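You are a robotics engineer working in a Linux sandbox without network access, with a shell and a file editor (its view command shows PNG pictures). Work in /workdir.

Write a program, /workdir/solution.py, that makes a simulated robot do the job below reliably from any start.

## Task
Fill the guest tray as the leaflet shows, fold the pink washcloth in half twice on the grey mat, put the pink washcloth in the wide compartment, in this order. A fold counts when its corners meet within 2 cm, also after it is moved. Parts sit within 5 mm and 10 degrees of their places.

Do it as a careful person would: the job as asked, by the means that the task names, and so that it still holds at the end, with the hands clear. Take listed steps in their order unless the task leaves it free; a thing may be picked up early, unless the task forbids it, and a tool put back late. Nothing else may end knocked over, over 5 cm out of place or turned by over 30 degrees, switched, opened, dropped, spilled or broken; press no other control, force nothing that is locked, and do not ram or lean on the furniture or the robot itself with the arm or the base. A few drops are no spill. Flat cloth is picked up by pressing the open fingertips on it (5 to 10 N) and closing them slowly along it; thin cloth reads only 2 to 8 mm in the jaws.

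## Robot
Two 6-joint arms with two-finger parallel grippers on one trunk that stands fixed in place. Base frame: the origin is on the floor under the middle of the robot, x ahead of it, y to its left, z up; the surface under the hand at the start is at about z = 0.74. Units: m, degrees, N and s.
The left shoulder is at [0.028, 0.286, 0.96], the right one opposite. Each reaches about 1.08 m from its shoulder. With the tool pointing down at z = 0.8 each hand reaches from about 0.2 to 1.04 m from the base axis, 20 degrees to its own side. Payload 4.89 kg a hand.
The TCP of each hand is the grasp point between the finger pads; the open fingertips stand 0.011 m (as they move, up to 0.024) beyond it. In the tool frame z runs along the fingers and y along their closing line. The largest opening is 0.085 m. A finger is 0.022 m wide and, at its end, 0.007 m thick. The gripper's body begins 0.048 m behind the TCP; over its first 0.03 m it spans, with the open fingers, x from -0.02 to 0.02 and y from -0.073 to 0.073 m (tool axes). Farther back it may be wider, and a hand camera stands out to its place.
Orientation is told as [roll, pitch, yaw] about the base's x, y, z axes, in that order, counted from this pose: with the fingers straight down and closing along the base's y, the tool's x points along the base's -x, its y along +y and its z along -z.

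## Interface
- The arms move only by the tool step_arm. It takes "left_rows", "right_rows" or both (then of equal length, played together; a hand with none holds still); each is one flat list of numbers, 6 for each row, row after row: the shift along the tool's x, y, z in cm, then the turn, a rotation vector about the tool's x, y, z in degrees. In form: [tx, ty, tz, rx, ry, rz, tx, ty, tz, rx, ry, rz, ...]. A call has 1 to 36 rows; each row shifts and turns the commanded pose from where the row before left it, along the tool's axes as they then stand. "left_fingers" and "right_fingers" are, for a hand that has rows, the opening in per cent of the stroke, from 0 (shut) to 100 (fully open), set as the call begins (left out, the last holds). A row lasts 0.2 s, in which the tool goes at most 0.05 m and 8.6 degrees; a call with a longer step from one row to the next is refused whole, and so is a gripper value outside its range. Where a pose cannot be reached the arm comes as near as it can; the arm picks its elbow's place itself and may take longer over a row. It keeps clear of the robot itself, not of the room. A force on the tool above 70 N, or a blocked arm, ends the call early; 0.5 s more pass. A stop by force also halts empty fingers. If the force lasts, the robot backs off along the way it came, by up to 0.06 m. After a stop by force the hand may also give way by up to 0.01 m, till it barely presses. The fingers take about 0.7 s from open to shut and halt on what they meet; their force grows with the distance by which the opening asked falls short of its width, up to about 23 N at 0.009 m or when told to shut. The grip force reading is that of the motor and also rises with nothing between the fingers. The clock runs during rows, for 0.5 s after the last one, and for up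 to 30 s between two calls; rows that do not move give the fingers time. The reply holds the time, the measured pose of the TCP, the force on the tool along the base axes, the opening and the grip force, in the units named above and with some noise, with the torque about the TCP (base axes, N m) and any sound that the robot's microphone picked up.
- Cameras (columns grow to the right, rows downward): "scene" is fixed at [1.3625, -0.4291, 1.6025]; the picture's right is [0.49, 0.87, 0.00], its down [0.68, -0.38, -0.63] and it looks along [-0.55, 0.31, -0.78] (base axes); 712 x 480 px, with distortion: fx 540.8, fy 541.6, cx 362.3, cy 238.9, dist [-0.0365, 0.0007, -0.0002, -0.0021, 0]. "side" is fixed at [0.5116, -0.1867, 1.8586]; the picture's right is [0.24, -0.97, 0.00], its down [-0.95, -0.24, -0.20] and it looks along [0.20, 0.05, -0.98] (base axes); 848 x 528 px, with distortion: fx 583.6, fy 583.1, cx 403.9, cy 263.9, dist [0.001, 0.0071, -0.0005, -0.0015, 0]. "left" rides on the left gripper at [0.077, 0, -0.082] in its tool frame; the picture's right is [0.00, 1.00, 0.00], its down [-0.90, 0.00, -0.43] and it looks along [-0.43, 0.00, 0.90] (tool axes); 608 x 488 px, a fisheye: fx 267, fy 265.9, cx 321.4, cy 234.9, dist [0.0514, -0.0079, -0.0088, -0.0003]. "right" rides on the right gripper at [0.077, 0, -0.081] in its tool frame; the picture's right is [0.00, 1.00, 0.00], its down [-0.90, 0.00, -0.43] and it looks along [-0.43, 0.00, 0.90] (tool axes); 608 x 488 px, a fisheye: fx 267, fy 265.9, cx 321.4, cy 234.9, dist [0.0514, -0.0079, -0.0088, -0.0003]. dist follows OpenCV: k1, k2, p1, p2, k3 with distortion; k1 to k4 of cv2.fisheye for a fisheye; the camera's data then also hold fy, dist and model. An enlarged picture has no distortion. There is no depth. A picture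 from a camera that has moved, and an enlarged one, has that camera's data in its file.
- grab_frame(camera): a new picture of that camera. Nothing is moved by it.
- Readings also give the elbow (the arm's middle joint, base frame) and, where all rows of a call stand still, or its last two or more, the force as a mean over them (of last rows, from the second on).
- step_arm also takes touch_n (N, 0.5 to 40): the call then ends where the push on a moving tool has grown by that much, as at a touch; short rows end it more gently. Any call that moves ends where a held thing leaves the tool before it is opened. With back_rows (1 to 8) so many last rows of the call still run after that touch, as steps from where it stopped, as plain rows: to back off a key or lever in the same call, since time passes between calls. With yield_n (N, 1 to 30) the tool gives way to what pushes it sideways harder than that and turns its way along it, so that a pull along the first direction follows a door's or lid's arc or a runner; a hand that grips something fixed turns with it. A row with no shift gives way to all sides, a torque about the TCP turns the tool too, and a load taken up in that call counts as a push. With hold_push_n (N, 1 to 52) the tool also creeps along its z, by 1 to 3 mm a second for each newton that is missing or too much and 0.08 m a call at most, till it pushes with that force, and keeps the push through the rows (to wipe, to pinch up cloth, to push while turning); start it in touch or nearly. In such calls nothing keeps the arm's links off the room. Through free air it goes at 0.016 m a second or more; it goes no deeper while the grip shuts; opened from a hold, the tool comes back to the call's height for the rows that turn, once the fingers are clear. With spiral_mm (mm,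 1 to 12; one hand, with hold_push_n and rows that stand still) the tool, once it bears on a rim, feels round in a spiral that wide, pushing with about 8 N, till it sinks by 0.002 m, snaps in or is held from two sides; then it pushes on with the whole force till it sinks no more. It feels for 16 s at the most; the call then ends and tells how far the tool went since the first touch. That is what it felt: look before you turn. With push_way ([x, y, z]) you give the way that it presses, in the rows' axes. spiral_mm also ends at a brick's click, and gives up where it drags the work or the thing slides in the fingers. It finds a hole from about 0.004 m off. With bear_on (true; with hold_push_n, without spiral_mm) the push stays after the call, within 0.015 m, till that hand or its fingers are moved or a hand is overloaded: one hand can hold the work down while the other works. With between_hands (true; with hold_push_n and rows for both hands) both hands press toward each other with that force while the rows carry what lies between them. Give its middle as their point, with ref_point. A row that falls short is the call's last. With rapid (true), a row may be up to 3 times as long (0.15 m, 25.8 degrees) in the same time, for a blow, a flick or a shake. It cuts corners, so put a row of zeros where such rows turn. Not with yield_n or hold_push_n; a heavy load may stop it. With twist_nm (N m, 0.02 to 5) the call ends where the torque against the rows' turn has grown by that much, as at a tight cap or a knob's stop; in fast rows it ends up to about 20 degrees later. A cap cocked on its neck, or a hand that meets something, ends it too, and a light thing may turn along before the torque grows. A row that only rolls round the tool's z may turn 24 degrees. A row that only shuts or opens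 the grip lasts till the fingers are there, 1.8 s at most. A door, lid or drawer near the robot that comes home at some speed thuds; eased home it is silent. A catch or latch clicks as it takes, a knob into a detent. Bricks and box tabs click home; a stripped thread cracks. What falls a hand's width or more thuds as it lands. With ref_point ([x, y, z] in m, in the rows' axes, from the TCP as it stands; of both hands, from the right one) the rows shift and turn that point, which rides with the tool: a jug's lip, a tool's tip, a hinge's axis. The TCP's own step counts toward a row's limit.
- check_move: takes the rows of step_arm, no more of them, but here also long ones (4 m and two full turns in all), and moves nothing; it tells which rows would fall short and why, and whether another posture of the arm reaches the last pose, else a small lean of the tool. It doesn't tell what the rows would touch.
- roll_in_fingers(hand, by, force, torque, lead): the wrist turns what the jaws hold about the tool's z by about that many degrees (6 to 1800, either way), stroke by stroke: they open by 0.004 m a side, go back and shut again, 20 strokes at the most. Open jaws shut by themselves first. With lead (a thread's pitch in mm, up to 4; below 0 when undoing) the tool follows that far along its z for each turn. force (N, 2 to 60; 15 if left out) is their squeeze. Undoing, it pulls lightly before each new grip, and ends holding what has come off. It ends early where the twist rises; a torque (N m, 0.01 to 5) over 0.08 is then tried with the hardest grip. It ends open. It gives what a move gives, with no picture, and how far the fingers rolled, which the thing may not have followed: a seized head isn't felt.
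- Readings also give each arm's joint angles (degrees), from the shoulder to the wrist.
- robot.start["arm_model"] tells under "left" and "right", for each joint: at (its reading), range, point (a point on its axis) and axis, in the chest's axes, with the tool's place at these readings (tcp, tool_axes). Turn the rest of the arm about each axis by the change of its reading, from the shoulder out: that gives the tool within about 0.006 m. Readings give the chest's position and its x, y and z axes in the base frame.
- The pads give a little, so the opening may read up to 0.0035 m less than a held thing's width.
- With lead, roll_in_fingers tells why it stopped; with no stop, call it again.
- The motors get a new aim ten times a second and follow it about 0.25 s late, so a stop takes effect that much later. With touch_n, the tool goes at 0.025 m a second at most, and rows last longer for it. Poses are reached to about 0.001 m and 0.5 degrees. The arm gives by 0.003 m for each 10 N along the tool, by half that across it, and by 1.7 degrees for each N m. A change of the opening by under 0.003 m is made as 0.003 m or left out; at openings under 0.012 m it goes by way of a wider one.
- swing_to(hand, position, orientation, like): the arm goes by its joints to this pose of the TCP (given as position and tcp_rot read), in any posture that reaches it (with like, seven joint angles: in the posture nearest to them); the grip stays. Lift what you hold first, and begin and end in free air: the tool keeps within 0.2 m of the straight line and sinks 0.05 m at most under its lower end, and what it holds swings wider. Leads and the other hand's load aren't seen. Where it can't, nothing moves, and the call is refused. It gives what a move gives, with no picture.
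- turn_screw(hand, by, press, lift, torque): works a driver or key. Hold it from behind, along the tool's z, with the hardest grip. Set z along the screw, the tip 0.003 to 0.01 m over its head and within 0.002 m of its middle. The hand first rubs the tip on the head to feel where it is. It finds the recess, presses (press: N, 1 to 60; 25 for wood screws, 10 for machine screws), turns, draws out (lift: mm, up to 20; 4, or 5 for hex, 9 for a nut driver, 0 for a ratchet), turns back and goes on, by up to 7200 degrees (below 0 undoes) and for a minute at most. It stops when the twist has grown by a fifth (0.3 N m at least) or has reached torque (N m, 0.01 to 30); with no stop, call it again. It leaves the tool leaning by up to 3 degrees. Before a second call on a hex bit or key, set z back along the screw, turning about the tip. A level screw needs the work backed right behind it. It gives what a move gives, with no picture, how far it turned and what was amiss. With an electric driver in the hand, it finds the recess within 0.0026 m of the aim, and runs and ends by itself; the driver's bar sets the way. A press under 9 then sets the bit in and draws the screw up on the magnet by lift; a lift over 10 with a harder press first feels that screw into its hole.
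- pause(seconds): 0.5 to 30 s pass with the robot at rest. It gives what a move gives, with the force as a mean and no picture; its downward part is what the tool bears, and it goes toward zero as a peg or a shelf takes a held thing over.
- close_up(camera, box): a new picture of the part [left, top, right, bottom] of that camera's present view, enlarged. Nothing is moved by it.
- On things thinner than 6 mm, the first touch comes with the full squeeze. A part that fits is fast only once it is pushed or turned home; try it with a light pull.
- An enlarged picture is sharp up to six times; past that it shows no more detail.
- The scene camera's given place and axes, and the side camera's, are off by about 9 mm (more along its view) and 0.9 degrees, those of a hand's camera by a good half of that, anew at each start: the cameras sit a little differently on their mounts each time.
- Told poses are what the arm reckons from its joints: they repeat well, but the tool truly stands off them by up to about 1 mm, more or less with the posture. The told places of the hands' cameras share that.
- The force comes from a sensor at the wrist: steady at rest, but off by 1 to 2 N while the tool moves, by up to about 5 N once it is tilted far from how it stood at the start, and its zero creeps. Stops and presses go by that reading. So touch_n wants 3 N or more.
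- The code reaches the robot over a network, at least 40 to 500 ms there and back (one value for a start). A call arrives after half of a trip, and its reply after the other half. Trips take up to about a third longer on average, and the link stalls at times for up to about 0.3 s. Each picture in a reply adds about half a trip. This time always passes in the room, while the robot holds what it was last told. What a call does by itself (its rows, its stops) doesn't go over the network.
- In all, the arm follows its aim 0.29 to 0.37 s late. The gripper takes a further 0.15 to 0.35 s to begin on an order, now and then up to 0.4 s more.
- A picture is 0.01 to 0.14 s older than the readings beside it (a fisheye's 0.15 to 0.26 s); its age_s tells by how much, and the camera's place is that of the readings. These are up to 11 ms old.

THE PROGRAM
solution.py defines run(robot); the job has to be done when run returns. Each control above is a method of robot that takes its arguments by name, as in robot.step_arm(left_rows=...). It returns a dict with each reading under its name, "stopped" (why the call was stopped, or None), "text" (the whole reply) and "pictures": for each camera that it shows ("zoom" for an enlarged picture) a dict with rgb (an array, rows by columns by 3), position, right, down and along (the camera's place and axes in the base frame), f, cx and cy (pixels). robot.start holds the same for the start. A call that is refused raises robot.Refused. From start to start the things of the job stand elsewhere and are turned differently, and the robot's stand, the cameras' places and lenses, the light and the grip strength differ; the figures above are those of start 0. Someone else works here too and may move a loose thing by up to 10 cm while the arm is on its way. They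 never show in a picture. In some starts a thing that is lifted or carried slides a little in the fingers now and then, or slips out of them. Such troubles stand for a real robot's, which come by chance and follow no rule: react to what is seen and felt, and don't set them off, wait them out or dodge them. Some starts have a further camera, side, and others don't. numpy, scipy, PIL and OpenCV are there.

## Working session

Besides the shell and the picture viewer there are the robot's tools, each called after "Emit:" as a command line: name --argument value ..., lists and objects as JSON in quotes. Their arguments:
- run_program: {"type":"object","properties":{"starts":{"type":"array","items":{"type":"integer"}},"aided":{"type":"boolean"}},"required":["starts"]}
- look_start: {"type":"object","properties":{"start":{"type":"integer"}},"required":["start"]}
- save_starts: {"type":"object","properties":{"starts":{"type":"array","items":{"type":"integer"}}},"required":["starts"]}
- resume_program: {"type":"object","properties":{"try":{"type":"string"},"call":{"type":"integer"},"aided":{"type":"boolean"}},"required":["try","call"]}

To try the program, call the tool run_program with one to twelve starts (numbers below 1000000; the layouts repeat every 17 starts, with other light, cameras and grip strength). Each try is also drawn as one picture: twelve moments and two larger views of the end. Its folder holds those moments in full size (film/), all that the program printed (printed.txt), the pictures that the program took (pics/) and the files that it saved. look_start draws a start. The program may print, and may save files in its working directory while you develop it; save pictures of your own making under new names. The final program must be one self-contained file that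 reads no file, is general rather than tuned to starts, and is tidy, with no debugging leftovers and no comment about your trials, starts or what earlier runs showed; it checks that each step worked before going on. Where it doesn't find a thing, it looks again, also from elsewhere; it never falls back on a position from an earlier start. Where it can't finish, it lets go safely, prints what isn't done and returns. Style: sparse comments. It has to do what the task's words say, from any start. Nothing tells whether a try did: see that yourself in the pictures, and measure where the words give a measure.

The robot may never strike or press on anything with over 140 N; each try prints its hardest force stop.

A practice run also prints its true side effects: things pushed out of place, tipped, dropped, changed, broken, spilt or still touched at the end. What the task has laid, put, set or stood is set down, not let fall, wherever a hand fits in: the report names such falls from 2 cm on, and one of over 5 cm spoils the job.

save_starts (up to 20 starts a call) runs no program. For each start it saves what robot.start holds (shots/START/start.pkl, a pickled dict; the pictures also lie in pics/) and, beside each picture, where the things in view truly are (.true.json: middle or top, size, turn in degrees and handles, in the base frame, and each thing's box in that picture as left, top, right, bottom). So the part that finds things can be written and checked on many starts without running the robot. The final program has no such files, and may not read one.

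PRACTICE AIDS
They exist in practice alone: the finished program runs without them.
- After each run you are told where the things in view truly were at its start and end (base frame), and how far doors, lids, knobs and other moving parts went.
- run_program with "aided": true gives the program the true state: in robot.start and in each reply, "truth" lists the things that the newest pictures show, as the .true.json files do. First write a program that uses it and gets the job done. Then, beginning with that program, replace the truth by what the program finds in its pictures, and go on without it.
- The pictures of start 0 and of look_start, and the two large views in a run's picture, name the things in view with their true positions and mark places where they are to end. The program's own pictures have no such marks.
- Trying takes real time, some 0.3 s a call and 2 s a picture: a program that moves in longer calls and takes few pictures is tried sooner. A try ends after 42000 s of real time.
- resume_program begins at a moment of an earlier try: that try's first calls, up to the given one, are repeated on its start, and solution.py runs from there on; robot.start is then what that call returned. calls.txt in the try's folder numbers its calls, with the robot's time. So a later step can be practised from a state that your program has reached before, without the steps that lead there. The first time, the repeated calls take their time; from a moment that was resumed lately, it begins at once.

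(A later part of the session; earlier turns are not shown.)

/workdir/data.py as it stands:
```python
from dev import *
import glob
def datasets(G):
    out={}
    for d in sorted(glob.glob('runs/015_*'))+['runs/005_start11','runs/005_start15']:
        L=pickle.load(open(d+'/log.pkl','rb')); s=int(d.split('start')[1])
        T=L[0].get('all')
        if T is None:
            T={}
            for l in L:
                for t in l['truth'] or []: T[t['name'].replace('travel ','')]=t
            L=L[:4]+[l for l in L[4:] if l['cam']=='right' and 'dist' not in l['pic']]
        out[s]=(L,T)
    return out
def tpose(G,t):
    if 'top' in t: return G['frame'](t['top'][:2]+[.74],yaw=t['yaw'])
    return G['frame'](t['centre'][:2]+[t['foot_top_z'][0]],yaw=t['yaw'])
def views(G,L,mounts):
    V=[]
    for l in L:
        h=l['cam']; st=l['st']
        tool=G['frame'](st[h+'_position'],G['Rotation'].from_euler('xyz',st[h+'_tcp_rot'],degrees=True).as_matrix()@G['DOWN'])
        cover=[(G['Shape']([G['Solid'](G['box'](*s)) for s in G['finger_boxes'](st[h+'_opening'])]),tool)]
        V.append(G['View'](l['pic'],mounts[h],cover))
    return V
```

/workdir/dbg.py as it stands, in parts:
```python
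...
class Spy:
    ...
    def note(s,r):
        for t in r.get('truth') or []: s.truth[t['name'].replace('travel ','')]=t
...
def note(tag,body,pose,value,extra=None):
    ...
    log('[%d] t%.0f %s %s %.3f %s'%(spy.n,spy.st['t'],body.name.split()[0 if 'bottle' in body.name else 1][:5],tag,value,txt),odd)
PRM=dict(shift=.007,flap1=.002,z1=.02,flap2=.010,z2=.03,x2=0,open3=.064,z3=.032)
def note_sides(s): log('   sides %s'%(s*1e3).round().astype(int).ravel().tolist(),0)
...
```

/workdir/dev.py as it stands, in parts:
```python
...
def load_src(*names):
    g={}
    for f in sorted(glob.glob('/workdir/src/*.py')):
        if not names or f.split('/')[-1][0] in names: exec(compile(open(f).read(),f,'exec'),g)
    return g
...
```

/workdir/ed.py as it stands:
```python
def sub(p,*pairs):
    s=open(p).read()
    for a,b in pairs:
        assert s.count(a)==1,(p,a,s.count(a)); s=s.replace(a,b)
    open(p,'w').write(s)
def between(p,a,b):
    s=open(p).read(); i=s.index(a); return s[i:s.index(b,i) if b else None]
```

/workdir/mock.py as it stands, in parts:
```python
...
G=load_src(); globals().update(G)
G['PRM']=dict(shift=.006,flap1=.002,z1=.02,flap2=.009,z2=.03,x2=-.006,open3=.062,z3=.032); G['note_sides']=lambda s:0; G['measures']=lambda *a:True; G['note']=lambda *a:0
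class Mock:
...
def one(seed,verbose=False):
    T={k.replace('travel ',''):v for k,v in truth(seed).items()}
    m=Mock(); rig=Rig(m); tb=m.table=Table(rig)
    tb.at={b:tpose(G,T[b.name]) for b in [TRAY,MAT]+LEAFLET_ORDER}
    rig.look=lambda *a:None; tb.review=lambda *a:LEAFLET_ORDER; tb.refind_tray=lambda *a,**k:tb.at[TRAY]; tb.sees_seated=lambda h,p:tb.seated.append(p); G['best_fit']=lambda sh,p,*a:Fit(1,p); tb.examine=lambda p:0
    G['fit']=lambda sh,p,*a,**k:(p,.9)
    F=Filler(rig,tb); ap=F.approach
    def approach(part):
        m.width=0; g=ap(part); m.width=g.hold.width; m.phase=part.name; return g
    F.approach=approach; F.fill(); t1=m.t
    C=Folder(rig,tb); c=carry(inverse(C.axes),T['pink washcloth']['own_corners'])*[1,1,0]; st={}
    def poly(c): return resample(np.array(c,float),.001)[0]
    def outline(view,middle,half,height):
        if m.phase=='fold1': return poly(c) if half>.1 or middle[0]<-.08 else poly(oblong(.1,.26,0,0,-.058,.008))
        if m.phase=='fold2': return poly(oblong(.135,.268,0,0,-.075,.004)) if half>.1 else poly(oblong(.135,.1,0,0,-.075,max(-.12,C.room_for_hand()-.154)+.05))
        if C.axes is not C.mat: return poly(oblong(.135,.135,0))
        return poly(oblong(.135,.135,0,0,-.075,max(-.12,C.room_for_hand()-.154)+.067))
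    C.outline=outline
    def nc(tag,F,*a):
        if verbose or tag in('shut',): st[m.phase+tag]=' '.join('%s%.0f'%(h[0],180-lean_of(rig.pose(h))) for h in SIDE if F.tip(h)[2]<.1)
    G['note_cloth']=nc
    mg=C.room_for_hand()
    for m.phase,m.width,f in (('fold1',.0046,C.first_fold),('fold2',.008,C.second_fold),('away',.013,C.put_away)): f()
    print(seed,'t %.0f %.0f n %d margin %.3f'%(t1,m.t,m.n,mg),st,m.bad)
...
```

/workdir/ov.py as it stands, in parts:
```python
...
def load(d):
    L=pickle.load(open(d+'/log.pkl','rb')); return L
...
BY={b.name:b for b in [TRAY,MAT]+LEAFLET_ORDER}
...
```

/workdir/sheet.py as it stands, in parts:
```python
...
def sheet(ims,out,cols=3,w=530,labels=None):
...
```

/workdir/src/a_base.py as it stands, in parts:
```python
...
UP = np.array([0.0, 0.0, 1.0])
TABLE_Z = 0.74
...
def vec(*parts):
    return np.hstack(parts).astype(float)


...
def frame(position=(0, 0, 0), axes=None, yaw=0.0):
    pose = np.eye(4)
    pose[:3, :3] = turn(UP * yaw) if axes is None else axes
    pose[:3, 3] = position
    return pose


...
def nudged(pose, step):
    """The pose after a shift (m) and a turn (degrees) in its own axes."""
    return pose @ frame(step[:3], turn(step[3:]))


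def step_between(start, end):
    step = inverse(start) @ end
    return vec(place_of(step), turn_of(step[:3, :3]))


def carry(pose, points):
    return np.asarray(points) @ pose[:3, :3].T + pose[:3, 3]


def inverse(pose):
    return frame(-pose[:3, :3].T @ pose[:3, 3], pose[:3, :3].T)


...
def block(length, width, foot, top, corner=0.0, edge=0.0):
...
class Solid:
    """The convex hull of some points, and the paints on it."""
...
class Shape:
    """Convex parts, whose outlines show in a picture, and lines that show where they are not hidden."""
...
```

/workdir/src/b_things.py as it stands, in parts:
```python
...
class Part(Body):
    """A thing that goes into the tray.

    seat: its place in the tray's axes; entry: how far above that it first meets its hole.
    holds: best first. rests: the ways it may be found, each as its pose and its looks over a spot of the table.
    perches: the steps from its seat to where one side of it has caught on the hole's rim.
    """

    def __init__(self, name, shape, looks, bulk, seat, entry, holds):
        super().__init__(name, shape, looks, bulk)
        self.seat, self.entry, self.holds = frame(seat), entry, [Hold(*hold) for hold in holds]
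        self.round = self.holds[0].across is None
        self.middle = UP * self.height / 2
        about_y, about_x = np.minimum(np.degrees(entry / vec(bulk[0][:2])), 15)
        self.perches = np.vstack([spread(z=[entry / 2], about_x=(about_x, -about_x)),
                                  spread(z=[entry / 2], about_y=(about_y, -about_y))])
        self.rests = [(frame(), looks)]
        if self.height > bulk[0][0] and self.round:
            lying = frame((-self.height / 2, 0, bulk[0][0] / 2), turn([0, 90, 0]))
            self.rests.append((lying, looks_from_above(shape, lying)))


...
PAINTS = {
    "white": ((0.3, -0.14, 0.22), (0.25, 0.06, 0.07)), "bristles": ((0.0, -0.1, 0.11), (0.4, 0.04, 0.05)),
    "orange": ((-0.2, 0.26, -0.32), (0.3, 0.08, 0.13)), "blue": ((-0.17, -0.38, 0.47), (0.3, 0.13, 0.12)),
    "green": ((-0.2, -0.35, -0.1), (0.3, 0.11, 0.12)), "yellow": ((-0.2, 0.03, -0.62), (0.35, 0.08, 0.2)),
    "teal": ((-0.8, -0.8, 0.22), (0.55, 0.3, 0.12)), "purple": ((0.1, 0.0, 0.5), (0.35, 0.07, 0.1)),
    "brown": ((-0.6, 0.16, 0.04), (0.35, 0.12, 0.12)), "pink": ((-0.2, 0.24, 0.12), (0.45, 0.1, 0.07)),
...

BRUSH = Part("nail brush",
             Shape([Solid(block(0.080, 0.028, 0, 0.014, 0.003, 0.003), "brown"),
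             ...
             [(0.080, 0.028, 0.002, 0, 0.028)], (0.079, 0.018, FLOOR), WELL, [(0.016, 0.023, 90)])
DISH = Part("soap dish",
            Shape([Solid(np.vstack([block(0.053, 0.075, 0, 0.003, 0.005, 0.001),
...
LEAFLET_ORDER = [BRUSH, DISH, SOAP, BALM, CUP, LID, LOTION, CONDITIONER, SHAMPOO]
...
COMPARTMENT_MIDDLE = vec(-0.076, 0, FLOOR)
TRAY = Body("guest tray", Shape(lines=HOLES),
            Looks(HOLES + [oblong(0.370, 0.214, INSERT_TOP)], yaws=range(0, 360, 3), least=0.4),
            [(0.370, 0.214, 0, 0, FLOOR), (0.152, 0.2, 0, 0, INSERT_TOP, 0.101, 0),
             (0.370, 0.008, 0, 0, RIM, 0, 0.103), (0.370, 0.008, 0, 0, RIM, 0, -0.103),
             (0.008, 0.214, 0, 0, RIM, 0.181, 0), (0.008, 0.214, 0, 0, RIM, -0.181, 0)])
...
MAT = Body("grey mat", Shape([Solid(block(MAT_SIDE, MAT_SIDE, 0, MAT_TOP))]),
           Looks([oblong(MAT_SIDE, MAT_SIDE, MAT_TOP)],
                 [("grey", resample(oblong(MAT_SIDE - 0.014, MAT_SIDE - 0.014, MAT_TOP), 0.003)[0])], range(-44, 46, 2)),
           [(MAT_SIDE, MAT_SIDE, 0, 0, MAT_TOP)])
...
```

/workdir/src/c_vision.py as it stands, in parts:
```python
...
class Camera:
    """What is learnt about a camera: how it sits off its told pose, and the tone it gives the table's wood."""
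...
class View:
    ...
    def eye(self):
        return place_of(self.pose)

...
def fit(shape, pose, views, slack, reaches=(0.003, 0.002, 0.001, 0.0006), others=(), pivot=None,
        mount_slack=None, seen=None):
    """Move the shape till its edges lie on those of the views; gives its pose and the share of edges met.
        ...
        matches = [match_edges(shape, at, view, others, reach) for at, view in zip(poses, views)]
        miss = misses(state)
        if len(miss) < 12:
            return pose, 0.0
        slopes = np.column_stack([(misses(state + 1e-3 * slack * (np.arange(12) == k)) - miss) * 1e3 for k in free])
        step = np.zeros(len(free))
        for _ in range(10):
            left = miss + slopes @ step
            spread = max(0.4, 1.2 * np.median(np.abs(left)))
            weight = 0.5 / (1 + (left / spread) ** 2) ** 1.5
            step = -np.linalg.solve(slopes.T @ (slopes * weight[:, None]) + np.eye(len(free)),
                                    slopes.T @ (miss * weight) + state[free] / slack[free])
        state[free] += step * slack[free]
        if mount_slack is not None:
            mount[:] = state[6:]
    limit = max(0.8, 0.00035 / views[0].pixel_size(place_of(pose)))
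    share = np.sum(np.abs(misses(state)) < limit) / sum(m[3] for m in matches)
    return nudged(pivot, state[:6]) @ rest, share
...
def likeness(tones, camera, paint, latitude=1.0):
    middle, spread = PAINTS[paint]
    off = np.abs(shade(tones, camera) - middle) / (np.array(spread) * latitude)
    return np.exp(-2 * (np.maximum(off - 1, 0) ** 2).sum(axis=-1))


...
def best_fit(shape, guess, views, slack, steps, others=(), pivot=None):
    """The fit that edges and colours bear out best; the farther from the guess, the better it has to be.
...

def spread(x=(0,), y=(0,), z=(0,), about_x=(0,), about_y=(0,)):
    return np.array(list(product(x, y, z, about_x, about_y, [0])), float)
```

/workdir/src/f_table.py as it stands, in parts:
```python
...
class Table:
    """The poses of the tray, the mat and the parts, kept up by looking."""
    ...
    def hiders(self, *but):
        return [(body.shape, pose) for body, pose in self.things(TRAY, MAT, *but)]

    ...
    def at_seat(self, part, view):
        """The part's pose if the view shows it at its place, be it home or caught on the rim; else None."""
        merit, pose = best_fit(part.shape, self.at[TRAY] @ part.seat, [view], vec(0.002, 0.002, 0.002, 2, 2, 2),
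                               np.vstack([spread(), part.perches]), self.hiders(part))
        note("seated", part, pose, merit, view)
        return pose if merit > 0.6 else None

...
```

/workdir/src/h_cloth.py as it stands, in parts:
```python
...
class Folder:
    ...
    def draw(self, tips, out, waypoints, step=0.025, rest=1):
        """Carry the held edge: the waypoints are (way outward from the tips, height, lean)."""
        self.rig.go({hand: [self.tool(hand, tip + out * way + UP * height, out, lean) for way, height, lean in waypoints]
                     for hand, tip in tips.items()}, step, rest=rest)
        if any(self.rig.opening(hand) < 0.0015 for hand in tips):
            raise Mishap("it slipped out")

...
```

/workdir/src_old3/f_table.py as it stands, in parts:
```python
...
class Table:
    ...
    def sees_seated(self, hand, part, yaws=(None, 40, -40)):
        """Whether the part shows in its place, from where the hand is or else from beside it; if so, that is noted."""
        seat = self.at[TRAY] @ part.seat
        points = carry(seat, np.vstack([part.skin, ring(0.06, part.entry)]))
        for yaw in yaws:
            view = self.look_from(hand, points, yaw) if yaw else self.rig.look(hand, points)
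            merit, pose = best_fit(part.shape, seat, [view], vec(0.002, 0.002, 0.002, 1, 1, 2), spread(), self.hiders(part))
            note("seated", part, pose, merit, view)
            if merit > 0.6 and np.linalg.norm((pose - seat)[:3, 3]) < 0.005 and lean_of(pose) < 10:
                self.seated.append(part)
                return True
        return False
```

```bash
cd /workdir && python3 - <<'E'
from ed import *
blk='''

def spread(x=(0,), y=(0,), z=(0,), about_x=(0,), about_y=(0,)):
    return np.array(list(product(x, y, z, about_x, about_y, [0])), float)
'''
sub('src/c_vision.py',(blk,''),
 ("spread = max(0.4, 1.2 * np.median(np.abs(left)))","scatter = max(0.4, 1.2 * np.median(np.abs(left)))"),("(left / spread)","(left / scatter)"),
 ("middle, spread = PAINTS[paint]","middle, tolerance = PAINTS[paint]"),("np.array(spread) * latitude","np.array(tolerance) * latitude"))
sub('src/a_base.py',('''

def carry(pose, points):''','''

def spread(x=(0,), y=(0,), z=(0,), about_x=(0,), about_y=(0,)):
    """The steps for all combinations of some shifts and turns."""
    return np.array(list(product(x, y, z, about_x, about_y, [0])), float)


def carry(pose, points):'''))
sub('mock.py',("tb.sees_seated=lambda h,p:tb.seated.append(p)","tb.look_at_seat=lambda h,p:tb.seated.append(p); tb.at_seat=lambda p,v:tb.at[TRAY]@p.seat"),("flap2=.009,z2=.03,x2=-.006,open3=.062","flap2=.010,z2=.03,x2=0,open3=.064"))
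E
grep -n sees_seated mock2.py; tail -c 300 src/c_vision.py; head -5 src/d_finding.py
(python3 m19.py 0 > a.txt 2>&1 & python3 m19.py 1 > b.txt 2>&1; wait); cat a.txt b.txt
```

```text
19:    rig.look=lambda *a:None; tb.review=lambda *a:LEAFLET_ORDER; tb.refind_tray=lambda *a,**k:tb.at[TRAY]; tb.sees_seated=lambda h,p:tb.seated.append(p); G['best_fit']=lambda sh,p,*a:Fit(1,p); tb.examine=lambda p:0
ss, step, (0.001, 0.0006)) for step in near]
    for count in (len(steps) // 12, 1, 1):
        fits.sort(key=lambda found: -found.merit)
        fits += [trial(found.pose, step, (0.0015, 0.001, 0.0006)) for found in fits[:count] for step in near]
    return max(fits, key=lambda found: found.merit)


# ---------------------------------------------------------------- finding things

class Plan:
52 bru 1.1/1/2 dis 1.2/5/4 soa 1.6/1/2 bal 1.3/3/3 cup 1.3/1/2 cup 1.3/1/1 cup 1.2/0/1 lid 1.4/1/1 lot 1.3/0/1 con 1.3/0/1 sha 1.1/1/1
54 bru 0.9/6/3 <<False 0>> dis 1.2/1/3 soa 1.6/0/1 bal 1.3/1/1 cup 1.3/1/1 lid 1.5/2/1 lot 1.3/0/1 con 1.3/0/1 sha 1.2/0/0
56 
58 bru 1.1/2/4 dis 1.2/1/1 soa 1.6/0/1 bal 1.3/2/2 cup 1.3/1/1 lid 1.4/1/1 lot 1.3/0/1 con 1.3/0/1 sha 1.2/0/2
61 bru 1.1/1/1 dis 1.3/0/2 soa 1.6/0/2 bal 1.2/1/1 cup 1.2/0/1 lid 1.4/1/1 lot 1.3/0/0 con 1.3/0/1 sha 1.2/0/1
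64 bru 1.1/2/2 dis 1.4/0/2 soa 1.6/1/2 bal 1.3/3/1 cup 1.2/1/1 lid 1.4/1/2 lot 1.3/0/1 con 1.3/0/2 sha 1.2/0/1
53 bru 1.0/1/1 dis 1.2/4/2 <<True 15>> soa 1.6/0/2 bal 1.3/4/2 cup 1.3/1/1 lid 1.5/2/2 lot 1.2/0/1 con 1.3/0/1 sha 1.1/0/1
55 bru 1.2/0/2 dis 1.5/0/1 soa 1.6/0/1 bal 1.3/3/2 cup 1.3/1/1 lid 1.4/1/3 lot 1.3/0/1 con 1.3/0/1 sha 1.2/0/1
57 bru 1.1/1/2 dis 1.1/0/1 soa 1.6/0/1 bal 1.2/0/1 cup 1.3/0/1 lid 1.4/1/1 lot 1.3/0/1 con 1.3/0/1 sha 1.2/0/1
59 bru 1.1/2/3 dis 1.4/0/1 soa 1.6/0/1 bal 1.3/3/3 cup 1.3/2/2 lid 1.4/1/1 lot 1.3/0/1 con -0.3/7/5 <<False 90>> con -0.3/17/14 <<False 90>> con -0.3/20/11 <<False 90>> con -0.3/17/13 <<False 90>> con -0.3/14/15 <<False 90>> con -0.3/14/15 <<False 90>>
63 bru 1.1/2/3 dis 1.2/6/3 <<False 11>>
66 bru 1.1/2/3 dis 1.2/4/6 <<False 11>> dis 1.0/6/11 <<False 11>> dis 1.2/5/5 <<False 11>>
```

```bash
cd /workdir && cat ov.py | head -60
```

```text
# ov.py rundir "idx expr" cols w : overlay noted poses
from data import *
G=load_src(*'abcde'); globals().update(G)
def load(d):
    L=pickle.load(open(d+'/log.pkl','rb')); return L
def view_of(l):
    c=Camera(); c.mount=l.get('mount',np.zeros(6)).copy(); c.wood=l.get('wood',np.zeros(3))
    return views(G,[l],{l['cam']:c})[0] if l['cam'] in SIDE else View(l['pic'],c)
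BY={b.name:b for b in [TRAY,MAT]+LEAFLET_ORDER}
if __name__=='__main__':
    L=load(sys.argv[1])
    if len(sys.argv)<3:
        print(' | '.join('%d %s'%(i,l['tag']+' '+(l['over'][0][0].split()[-1] if 'over' in l else '')) for i,l in enumerate(L))); sys.exit()
    idx=eval(sys.argv[2])
    ims=[draw(G,view_of(L[i]),[(BY[n].shape,p) for n,p in L[i].get('over',[]) if n in BY],1 if L[i]['pic']['rgb'].shape[1]>700 else 2) for i in idx]
    sheet(ims,'v/s.png',int(sys.argv[3]),int(sys.argv[4]),[str(i)+L[i]['tag'] for i in idx])
```

```bash
cd /workdir; cat > m20.py <<'E'
import sys; arg=sys.argv[1:]; sys.argv=['']
from ov import *
import glob,time
G=load_src(*'abcdefg'); globals().update(G); BY={b.name:b for b in [TRAY,MAT]+LEAFLET_ORDER}; last=[0]
G['note']=lambda tag,part,pose,merit,v:last.__setitem__(0,(merit,pose))
ims=[]; names=[]
for s,name in ((53,'soap dish'),(63,'soap dish'),(66,'soap dish'),(52,'soap dish'),(54,'nail brush'),(58,'nail brush')):
    d=glob.glob('runs/027*%d'%s)[0]; L=load(d); tb=Table(None)
    for i,l in enumerate(L[:90]):
        if 'over' not in l: continue
        for n,p in l['over']:
            if n=='guest tray': tray=p
        n,p=l['over'][0]
        if 'seated' in l['tag']:
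            part=BY[n]
            if n==name:
                c=Camera(); c.mount=l['mount'].copy(); c.wood=l['wood']; v=views(G,[l],{l['cam']:c})[0]
                tb.at={TRAY:frame(vec(tray[:2,3],TABLE_Z),tray[:3,:3])}
                tb.at_seat(part,v); m,q=last[0]
                T={t['name'].replace('travel ',''):t for t in l['truth']}
                print(s,i,T[n],'\n eye',carry(inverse(tb.at[TRAY]@part.seat),v.eye).round(3),(step_between(tb.at[TRAY]@part.seat,q)*[1e3,1e3,1e3,1,1,1]).round(1))
                ims.append(draw(G,v,[(part.shape,q)],1 if l['pic']['rgb'].shape[1]>700 else 2)); names.append('%d %.2f'%(s,m)); break
            tb.seated.append(part)
sheet(ims,'v/s.png',3,600,names)
E
python3 m20.py
```

```text
53 28 {'name': 'soap dish', 'centre': [0.857, -0.432, 0.764], 'size': [0.054, 0.076, 0.022], 'yaw': -91.0, 'tilt': 15, 'foot_top_z': [0.746, 0.782]} 
 eye [ 0.072 -0.082  0.233] [-2.   0.9 -0.3 -1.5  4.2  0.5]
63 19 {'name': 'soap dish', 'centre': [0.958, -0.106, 0.764], 'size': [0.054, 0.076, 0.022], 'yaw': -93.0, 'tilt': 11, 'foot_top_z': [0.746, 0.782]} 
 eye [-0.005  0.103  0.179] [-0.4  2.8  0.3  5.7  1.5 -1.2]
66 19 {'name': 'soap dish', 'centre': [1.008, -0.163, 0.764], 'size': [0.054, 0.076, 0.022], 'yaw': -107.0, 'tilt': 11, 'foot_top_z': [0.746, 0.782]} 
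 eye [0.002 0.109 0.183] [-0.2  2.7  4.9  3.4  1.  -0.9]
52 22 {'name': 'soap dish', 'centre': [0.853, -0.326, 0.757], 'size': [0.054, 0.076, 0.022], 'yaw': 88.0, 'tilt': 0, 'foot_top_z': [0.746, 0.768]} 
 eye [-0.    -0.104  0.178] [-2.2  2.9 -0.7 -4.6  0.1 -0.1]
54 14 {'name': 'nail brush', 'centre': [0.912, -0.292, 0.76], 'size': [0.08, 0.028, 0.028], 'yaw': -85.0, 'tilt': 0, 'foot_top_z': [0.746, 0.774]} 
 eye [-0.078  0.001  0.207] [ 1.3 -1.8 -1.3 -6.2 -1.4  0. ]
58 14 {'name': 'nail brush', 'centre': [0.903, -0.297, 0.76], 'size': [0.08, 0.028, 0.028], 'yaw': -85.0, 'tilt': 0, 'foot_top_z': [0.746, 0.774]} 
 eye [0.077 0.    0.209] [ 1.7  0.4  3.1  0.1 -1.8  0.1]
```

View /workdir/v/s.png

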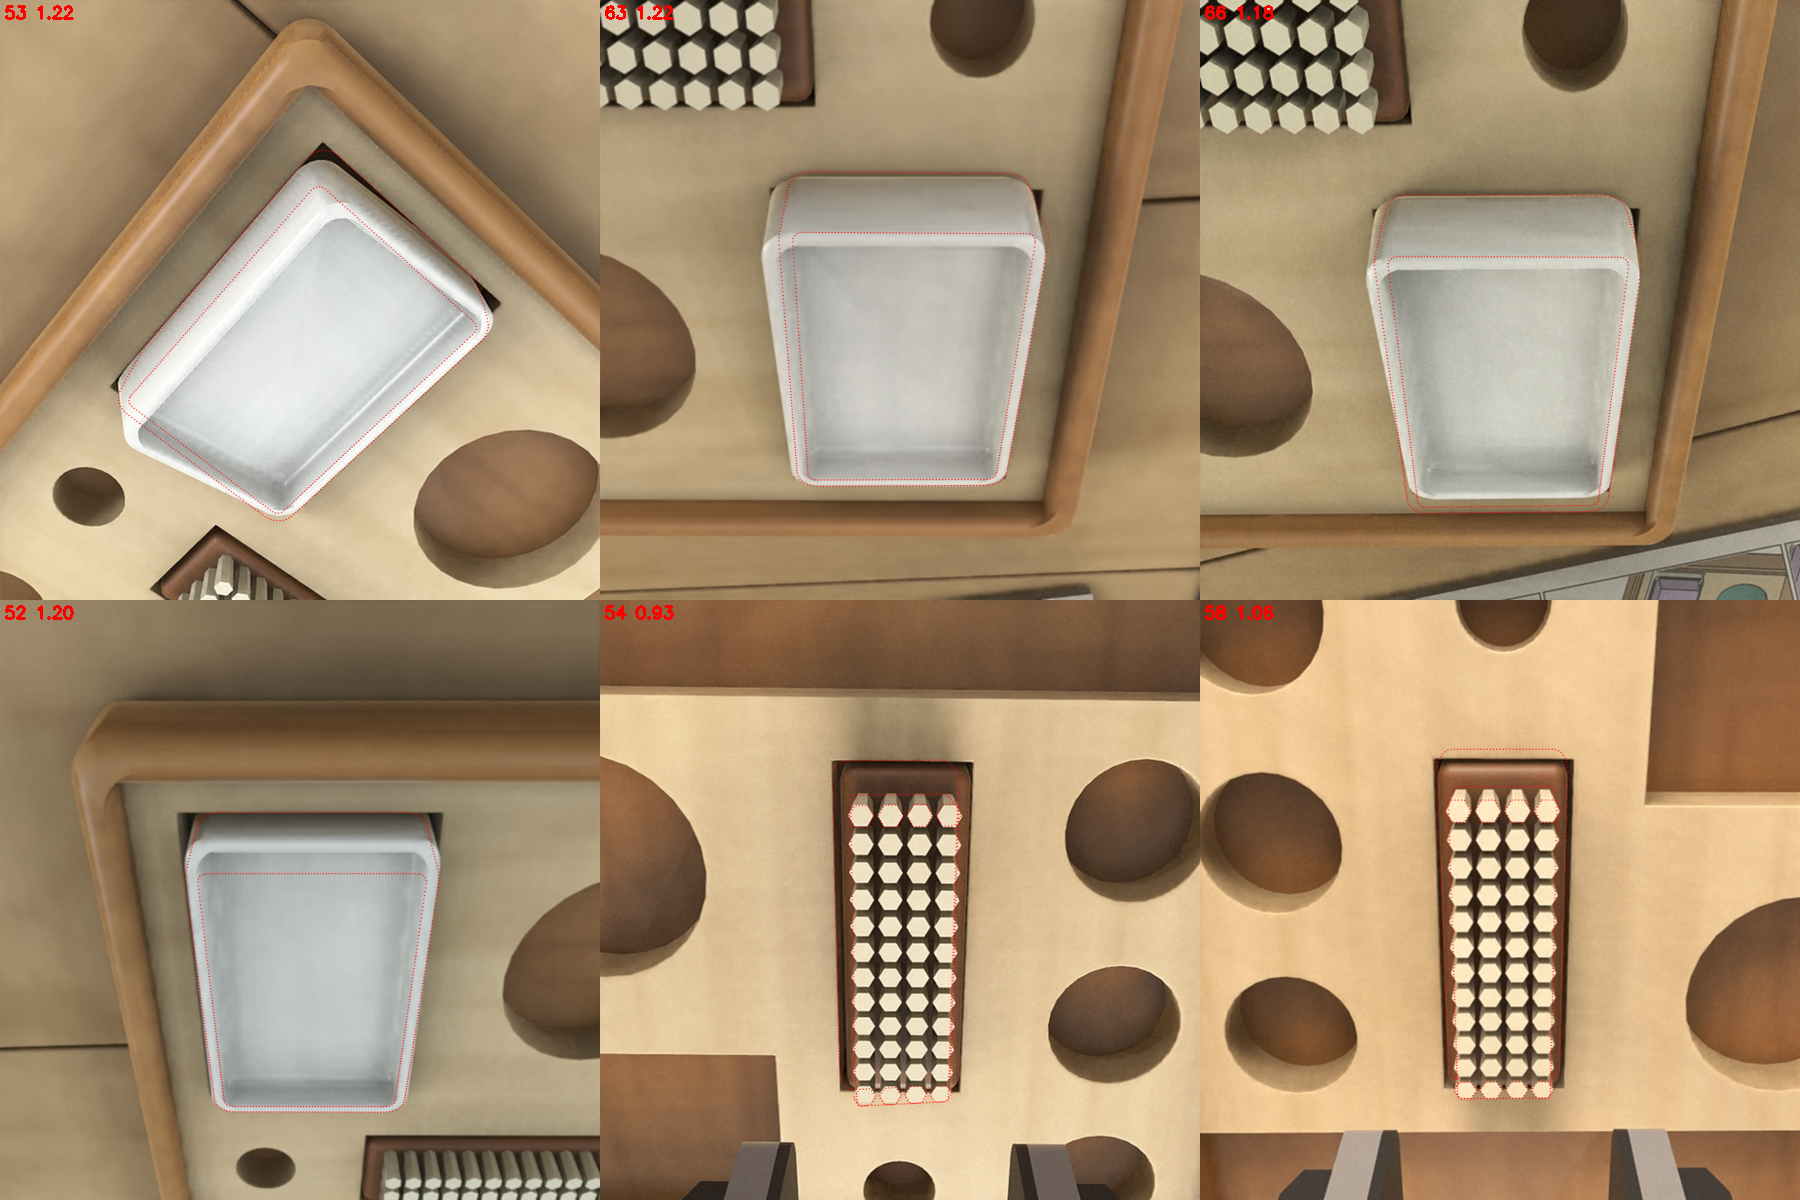

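```bash
cd /workdir && cat > m21.py <<'E'
import sys; arg=sys.argv[1:]; sys.argv=['']
from ov import *
import glob,time
G=load_src(*'abcdefg'); globals().update(G); BY={b.name:b for b in [TRAY,MAT]+LEAFLET_ORDER}; last=[0]
ims=[]; names=[]
for s,name in ((53,'soap dish'),(63,'soap dish'),(66,'soap dish'),(52,'soap dish'),(54,'nail brush'),(58,'nail brush')):
    d=glob.glob('runs/027*%d'%s)[0]; L=load(d); tb=Table(None)
    for i,l in enumerate(L[:90]):
        if 'over' not in l: continue
        for n,p in l['over']:
            if n=='guest tray': tray=p
        n,p=l['over'][0]
        if 'seated' in l['tag']:
            part=BY[n]
            if n==name:
                c=Camera(); c.mount=l['mount'].copy(); c.wood=l['wood']; v=views(G,[l],{l['cam']:c})[0]
                tr=frame(vec(tray[:2,3],TABLE_Z),tray[:3,:3]); seat=tr@part.seat
                slab=(Shape([Solid(block(.3,.3,-.05,part.entry-.001))]),seat); res=[]
                for st in np.vstack([spread(),part.perches]):
                    best=max((fit(part.shape,nudged(seat,st+vec(dx,dy,0,0,0,0)),[v],vec(.002,.002,.001,1,1,2),(.003,.002,.001,.0006),[slab]) for dx,dy in ((0,0),(.003,0),(-.003,0),(0,.003),(0,-.003))),key=lambda r:r[1]); res.append(best)
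                    print(s,st[2:5].round(3),'%.2f'%best[1],(step_between(seat,best[0])*[1e3,1e3,1e3,1,1,1]).round(1))
                q,m=max(res,key=lambda r:r[1])
                ims.append(draw(G,v,[(part.shape,q)],1 if l['pic']['rgb'].shape[1]>700 else 2)); names.append('%d %.2f'%(s,m)); break
sheet(ims,'v/s.png',3,500,names)
E
python3 m21.py
```

```text
53 [0. 0. 0.] 0.61 [-0.6 -0.3  1.7  0.5  1.9 -0.1]
53 [7.0000e-03 1.0554e+01 0.0000e+00] 0.45 [ 1.8 -3.4  8.   7.7 -0.1 -0.7]
53 [ 7.0000e-03 -1.0554e+01  0.0000e+00] 0.41 [ -1.4   1.3   5.2 -10.1  -8.2   3.4]
53 [7.0000e-03 0.0000e+00 1.4854e+01] 0.43 [-1.8 -2.  12.2 -0.1 15.3  0.1]
53 [ 7.0000e-03  0.0000e+00 -1.4854e+01] 0.79 [  2.8   0.5   5.9  -0.2 -15.5   0.1]
63 [0. 0. 0.] 0.58 [-0.7  5.3  2.1  2.1  1.5 -2. ]
63 [7.0000e-03 1.0554e+01 0.0000e+00] 0.64 [-1.   4.7  8.6  7.1 -0.9  0.5]
63 [ 7.0000e-03 -1.0554e+01  0.0000e+00] 0.42 [ -0.1   1.5  10.1 -10.1  -1.6   1.1]
63 [7.0000e-03 0.0000e+00 1.4854e+01] 0.38 [-5.   0.9  8.   0.1 15.7 -2. ]
63 [ 7.0000e-03  0.0000e+00 -1.4854e+01] 0.44 [  2.1   3.   10.2   2.1 -12.4   0.9]
66 [0. 0. 0.] 0.61 [ 0.  -1.5  2.5  2.6  1.3 -0.9]
66 [7.0000e-03 1.0554e+01 0.0000e+00] 0.62 [-0.1  1.9  6.4  9.9 -0.3  0.2]
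66 [ 7.0000e-03 -1.0554e+01  0.0000e+00] 0.49 [-1.1  5.   8.2 -9.   1.9 -2.4]
66 [7.0000e-03 0.0000e+00 1.4854e+01] 0.41 [-1.  -0.4  6.1 -0.5 14.2 -1.7]
66 [ 7.0000e-03  0.0000e+00 -1.4854e+01] 0.41 [  0.7  -0.4   6.3  -0.4 -12.2  -0.2]
52 [0. 0. 0.] 0.92 [-2.2  0.9  0.3 -0.3  0.  -0.2]
52 [7.0000e-03 1.0554e+01 0.0000e+00] 0.50 [-1.2 -1.   4.2  4.8 -0.8 -1.1]
52 [ 7.0000e-03 -1.0554e+01  0.0000e+00] 0.51 [-1.2 -3.   6.8 -8.5  0.9  1.3]
52 [7.0000e-03 0.0000e+00 1.4854e+01] 0.36 [-4.9 -1.7  8.7  0.  16.6 -0.2]
52 [ 7.0000e-03  0.0000e+00 -1.4854e+01] 0.46 [  2.8  -5.1  11.8  -1.  -11.4  -0.1]
54 [0. 0. 0.] 0.76 [ 0.   1.1 -0.3 -0.   0.1  0.1]
54 [7.0e-03 1.5e+01 0.0e+00] 0.41 [-1.2  3.6  3.2 13.5  3.  -0.5]
54 [ 7.0e-03 -1.5e+01  0.0e+00] 0.45 [  0.3  -4.    7.2 -16.5   0.3   0.1]
54 [7.0000e-03 0.0000e+00 1.0027e+01] 0.52 [-2.9  0.1 10.2  1.  13.9 -1.1]
54 [ 7.0000e-03  0.0000e+00 -1.0027e+01] 0.67 [ -4.6   0.2  10.2   1.  -10.8   1. ]
58 [0. 0. 0.] 0.69 [-0.1  0.3  0.6 -0.  -0.1  0.1]
58 [7.0e-03 1.5e+01 0.0e+00] 0.44 [-0.1  4.1  6.1 15.  -0.9  0.1]
58 [ 7.0e-03 -1.5e+01  0.0e+00] 0.40 [  1.1  -4.8   9.2 -17.3  -1.6  -0.4]
58 [7.0000e-03 0.0000e+00 1.0027e+01] 0.63 [ 2.3 -0.7  6.8 -2.   7.6 -0.1]
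58 [ 7.0000e-03  0.0000e+00 -1.0027e+01] 0.58 [-1.9  0.9 11.8  1.6 -9.5 -0.7]
```

```bash
cd /workdir && cat > m21.py <<'E'
import sys; arg=sys.argv[1:]; sys.argv=['']
from ov import *
import glob,time
G=load_src(*'abcdefg'); globals().update(G); BY={b.name:b for b in [TRAY,MAT]+LEAFLET_ORDER}; last=[0]
ims=[]; names=[]; np.set_printoptions(suppress=True)
for s,name in ((53,'soap dish'),(63,'soap dish'),(66,'soap dish'),(52,'soap dish'),(54,'nail brush'),(58,'nail brush')):
    d=glob.glob('runs/027*%d'%s)[0]; L=load(d); tb=Table(None)
    for i,l in enumerate(L[:90]):
        if 'over' not in l: continue
        for n,p in l['over']:
            if n=='guest tray': tray=p
        n,p=l['over'][0]
        if 'seated' in l['tag']:
            part=BY[n]
            if n==name:
                c=Camera(); c.mount=l['mount'].copy(); c.wood=l['wood']; v=views(G,[l],{l['cam']:c})[0]
                tr=frame(vec(tray[:2,3],TABLE_Z),tray[:3,:3]); seat=tr@part.seat
                slab=(Shape([Solid(block(.3,.3,-.05,part.entry-.001))]),seat); res=[]
                for st in np.vstack([spread(),part.perches]):
                    best=max((fit(part.shape,nudged(seat,st+d),[v],vec(.002,.002,.0004,.3,.3,2),(.002,.001,.0006),[slab],frame(carry(seat,st[:3]+d[:3]),seat[:3,:3])) for d in spread((0,.002,-.002),(0,.002,-.002))),key=lambda r:r[1]); res.append(best)
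                    print(s,st[2:5].round(3),'%.2f'%best[1],(step_between(seat,best[0])*[1e3,1e3,1e3,1,1,1]).round(1))
                q,m=max(res,key=lambda r:r[1])
                ims.append(draw(G,v,[(part.shape,q)],1 if l['pic']['rgb'].shape[1]>700 else 2)); names.append('%d %.2f'%(s,m)); break
sheet(ims[1:3],'v/s.png',2,700,names[1:3])
E
python3 m21.py
```

```text
53 [0. 0. 0.] 0.56 [-0.9  0.2  0.5  0.1  0.3 -0. ]
53 [ 0.007 10.554  0.   ] 0.43 [ 1.3 -1.4  7.  10.4  0.4 -1.8]
53 [  0.007 -10.554   0.   ] 0.36 [  1.5  -0.    7.5 -10.4   0.    1.9]
53 [ 0.007  0.    14.854] 0.48 [-2.8 -1.1  4.7  0.2 14.6 -0.1]
53 [  0.007   0.    -14.854] 0.78 [  2.9   0.4   6.2  -0.2 -15.5   0.1]
63 [0. 0. 0.] 0.52 [-2.3 -0.8  0.4  0.3 -0.5  1.5]
63 [ 0.007 10.554  0.   ] 0.65 [-1.5 -0.5  6.3 10.5 -0.1 -0.1]
63 [  0.007 -10.554   0.   ] 0.38 [ -0.2  -2.    6.6 -10.2   0.1  -0.5]
63 [ 0.007  0.    14.854] 0.34 [-2.5  0.4  8.   0.1 14.8 -2.7]
63 [  0.007   0.    -14.854] 0.42 [  1.9  -0.1   6.4   0.2 -15.    1.6]
66 [0. 0. 0.] 0.60 [ 0.9 -1.9 -0.8  0.6  0.4 -1. ]
66 [ 0.007 10.554  0.   ] 0.60 [-0.2  1.6  6.4 10.6 -0.1  0.2]
66 [  0.007 -10.554   0.   ] 0.45 [ -0.5   1.8   7.6 -10.8   0.2  -1.2]
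66 [ 0.007  0.    14.854] 0.40 [-1.5  1.1  8.1  0.1 14.7 -1.4]
66 [  0.007   0.    -14.854] 0.39 [  2.8   2.1   7.1   0.2 -15.    1.2]
52 [0. 0. 0.] 0.93 [-2.2  1.   0.2 -0.3  0.  -0.2]
52 [ 0.007 10.554  0.   ] 0.45 [-2.7 -2.7  5.7 10.8  0.4  0.4]
52 [  0.007 -10.554   0.   ] 0.51 [ -1.   -2.3   6.8 -10.4   0.1   1.6]
52 [ 0.007  0.    14.854] 0.34 [-3.5 -2.2  6.8  0.1 14.9 -0.3]
52 [  0.007   0.    -14.854] 0.43 [  2.3  -2.4   7.   -0.1 -14.6   0.1]
54 [0. 0. 0.] 0.75 [-0.   1.1 -0.2  0.   0.1  0.1]
54 [ 0.007 15.     0.   ] 0.34 [-1.6  2.3  7.1 14.7 -0.2  0. ]
54 [  0.007 -15.      0.   ] 0.47 [ -1.7  -3.4   7.  -15.    0.    0. ]
54 [ 0.007  0.    10.027] 0.62 [-3.5  1.4  5.4  0.2 11.3 -0.1]
54 [  0.007   0.    -10.027] 0.64 [ -2.9   1.3   6.9   0.  -10.   -0.5]
58 [0. 0. 0.] 0.69 [-0.3  0.3  0.3 -0.   0.1  0.1]
58 [ 0.007 15.     0.   ] 0.37 [ 2.4  0.5  6.5 15.  -0.2  0.3]
58 [  0.007 -15.      0.   ] 0.37 [ -0.2  -3.6   6.4 -15.2  -0.2   0.6]
58 [ 0.007  0.    10.027] 0.59 [ 1.2  0.2  5.6 -0.3  9.6  0.5]
58 [  0.007   0.    -10.027] 0.56 [ 2.1  0.1  6.9 -0.2 -9.6 -0.5]
```

View /workdir/v/s.png

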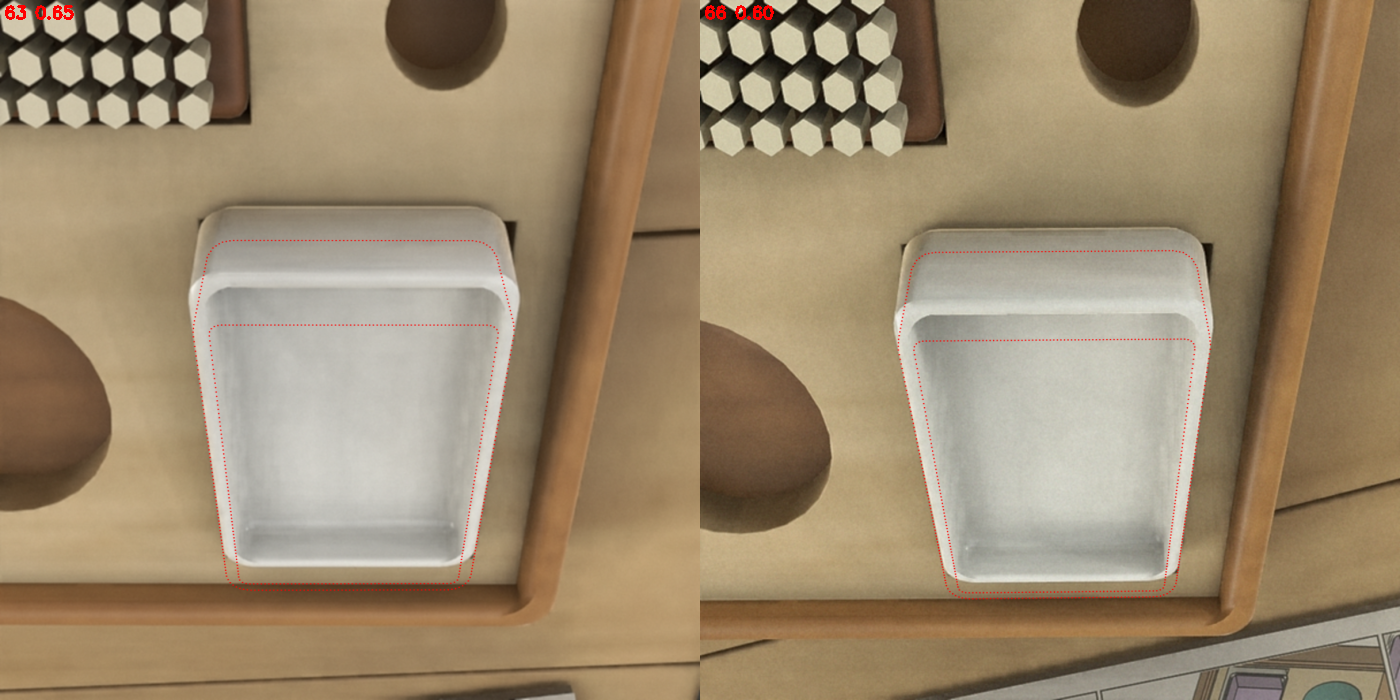

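```bash
cd /workdir && python3 - <<'E'
from ed import *
sub('src/b_things.py',(between('src/b_things.py',"        about_y, about_x = np.minimum","        self.rests = [(frame(), looks)]"),
'''        self.surround = Shape([Solid(block(0.3, 0.3, -0.05, entry - 0.001))])
        self.perches = [vec(uphill * slide + UP * entry / 2, np.cross(uphill, UP) * min(np.degrees(entry / width), 15))
                        for axis, width in zip(np.eye(3), bulk[0][:2]) for uphill in (axis, -axis)
                        for slide in (0.003, 0.007)]
'''),
("    perches: the steps from its seat to where one side of it has caught on the hole's rim.\n",
 "    surround: what hides its foot there. perches: steps from the seat to where one side has caught on the rim.\n"))
sub('src/f_table.py',(between('src/f_table.py',"        merit, pose = best_fit(part.shape, self.at[TRAY] @ part.seat",'        note("seated"'),
'''        seat = self.at[TRAY] @ part.seat
        merit, pose = best_fit(part.shape, seat, [view], vec(0.002, 0.002, 0.0005, 0.4, 0.4, 2),
                               np.vstack([spread(), part.perches]), self.hiders(part) + [(part.surround, seat)])
'''))
E
(time python3 m19.py 0 > a.txt 2>&1 & python3 m19.py 1 > b.txt 2>&1; wait); cat a.txt b.txt
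```

```text
52 bru 1.2/0/0 dis 1.4/0/2 soa 1.6/0/1 bal 1.4/0/1 cup 1.4/1/2 cup 1.4/1/1 cup 1.4/1/2 lid 1.4/0/1 lot 1.4/0/0 con 1.4/0/1 sha 1.3/0/1
54 bru 1.0/0/1 dis 1.2/1/1 soa 1.6/0/0 bal 1.4/0/1 cup 1.4/1/1 lid 1.4/2/2 lot 1.4/0/1 con 1.4/0/1 sha 1.3/0/1
56 
58 bru 1.0/0/1 dis 1.3/0/1 soa 1.6/0/1 bal 1.5/0/1 cup 1.4/0/1 lid 1.4/1/1 lot 1.4/0/1 con 1.4/0/1 sha 1.3/0/2
61 bru 1.1/0/1 dis 1.4/1/1 soa 1.6/0/2 bal 1.4/0/0 cup 1.3/0/1 lid 1.4/1/1 lot 1.4/0/0 con 1.4/0/1 sha 1.3/0/1
64 bru 1.1/1/1 dis 1.5/0/2 soa 1.6/0/2 bal 1.4/0/1 cup 1.3/1/1 lid 1.4/1/2 lot 1.4/0/1 con 1.4/0/1 sha 1.3/0/1
53 bru 1.0/1/0 dis 1.3/16/7 <<False 15>> soa 1.6/0/2 bal 1.4/1/1 cup 1.4/0/0 lid 1.5/1/2 lot 1.3/0/1 con 1.4/0/1 sha 1.2/0/1
55 bru 1.2/0/1 dis 1.5/0/1 soa 1.6/0/1 bal 1.4/1/0 cup 1.4/1/1 lid 1.4/1/2 lot 1.4/0/1 con 1.4/0/0 sha 1.3/0/1
57 bru 1.1/0/1 dis 1.5/0/4 soa 1.6/0/0 bal 1.4/0/1 cup 1.4/1/1 lid 1.4/0/1 lot 1.4/0/0 con 1.4/0/1 sha 1.3/0/1
59 bru 1.2/0/0 dis 1.5/0/1 soa 1.6/0/1 bal 1.4/0/1 cup 1.4/0/1 lid 1.5/1/1 lot 1.4/0/1 con -0.4/1/1 <<False 90>> con -0.3/11/10 <<False 90>> con -0.3/1/5 <<False 90>> con -0.3/12/10 <<False 90>> con -0.4/1/4 <<False 90>> con -0.3/11/10 <<False 90>>
63 bru 1.1/0/0 dis 1.4/11/11 <<False 11>>
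66 bru 1.1/0/1 dis 1.4/12/10 <<False 11>> dis 1.5/11/9 <<False 11>> dis 1.3/11/10 <<False 11>>
real	0m32.669s
user	0m32.079s
sys	0m0.141s
```

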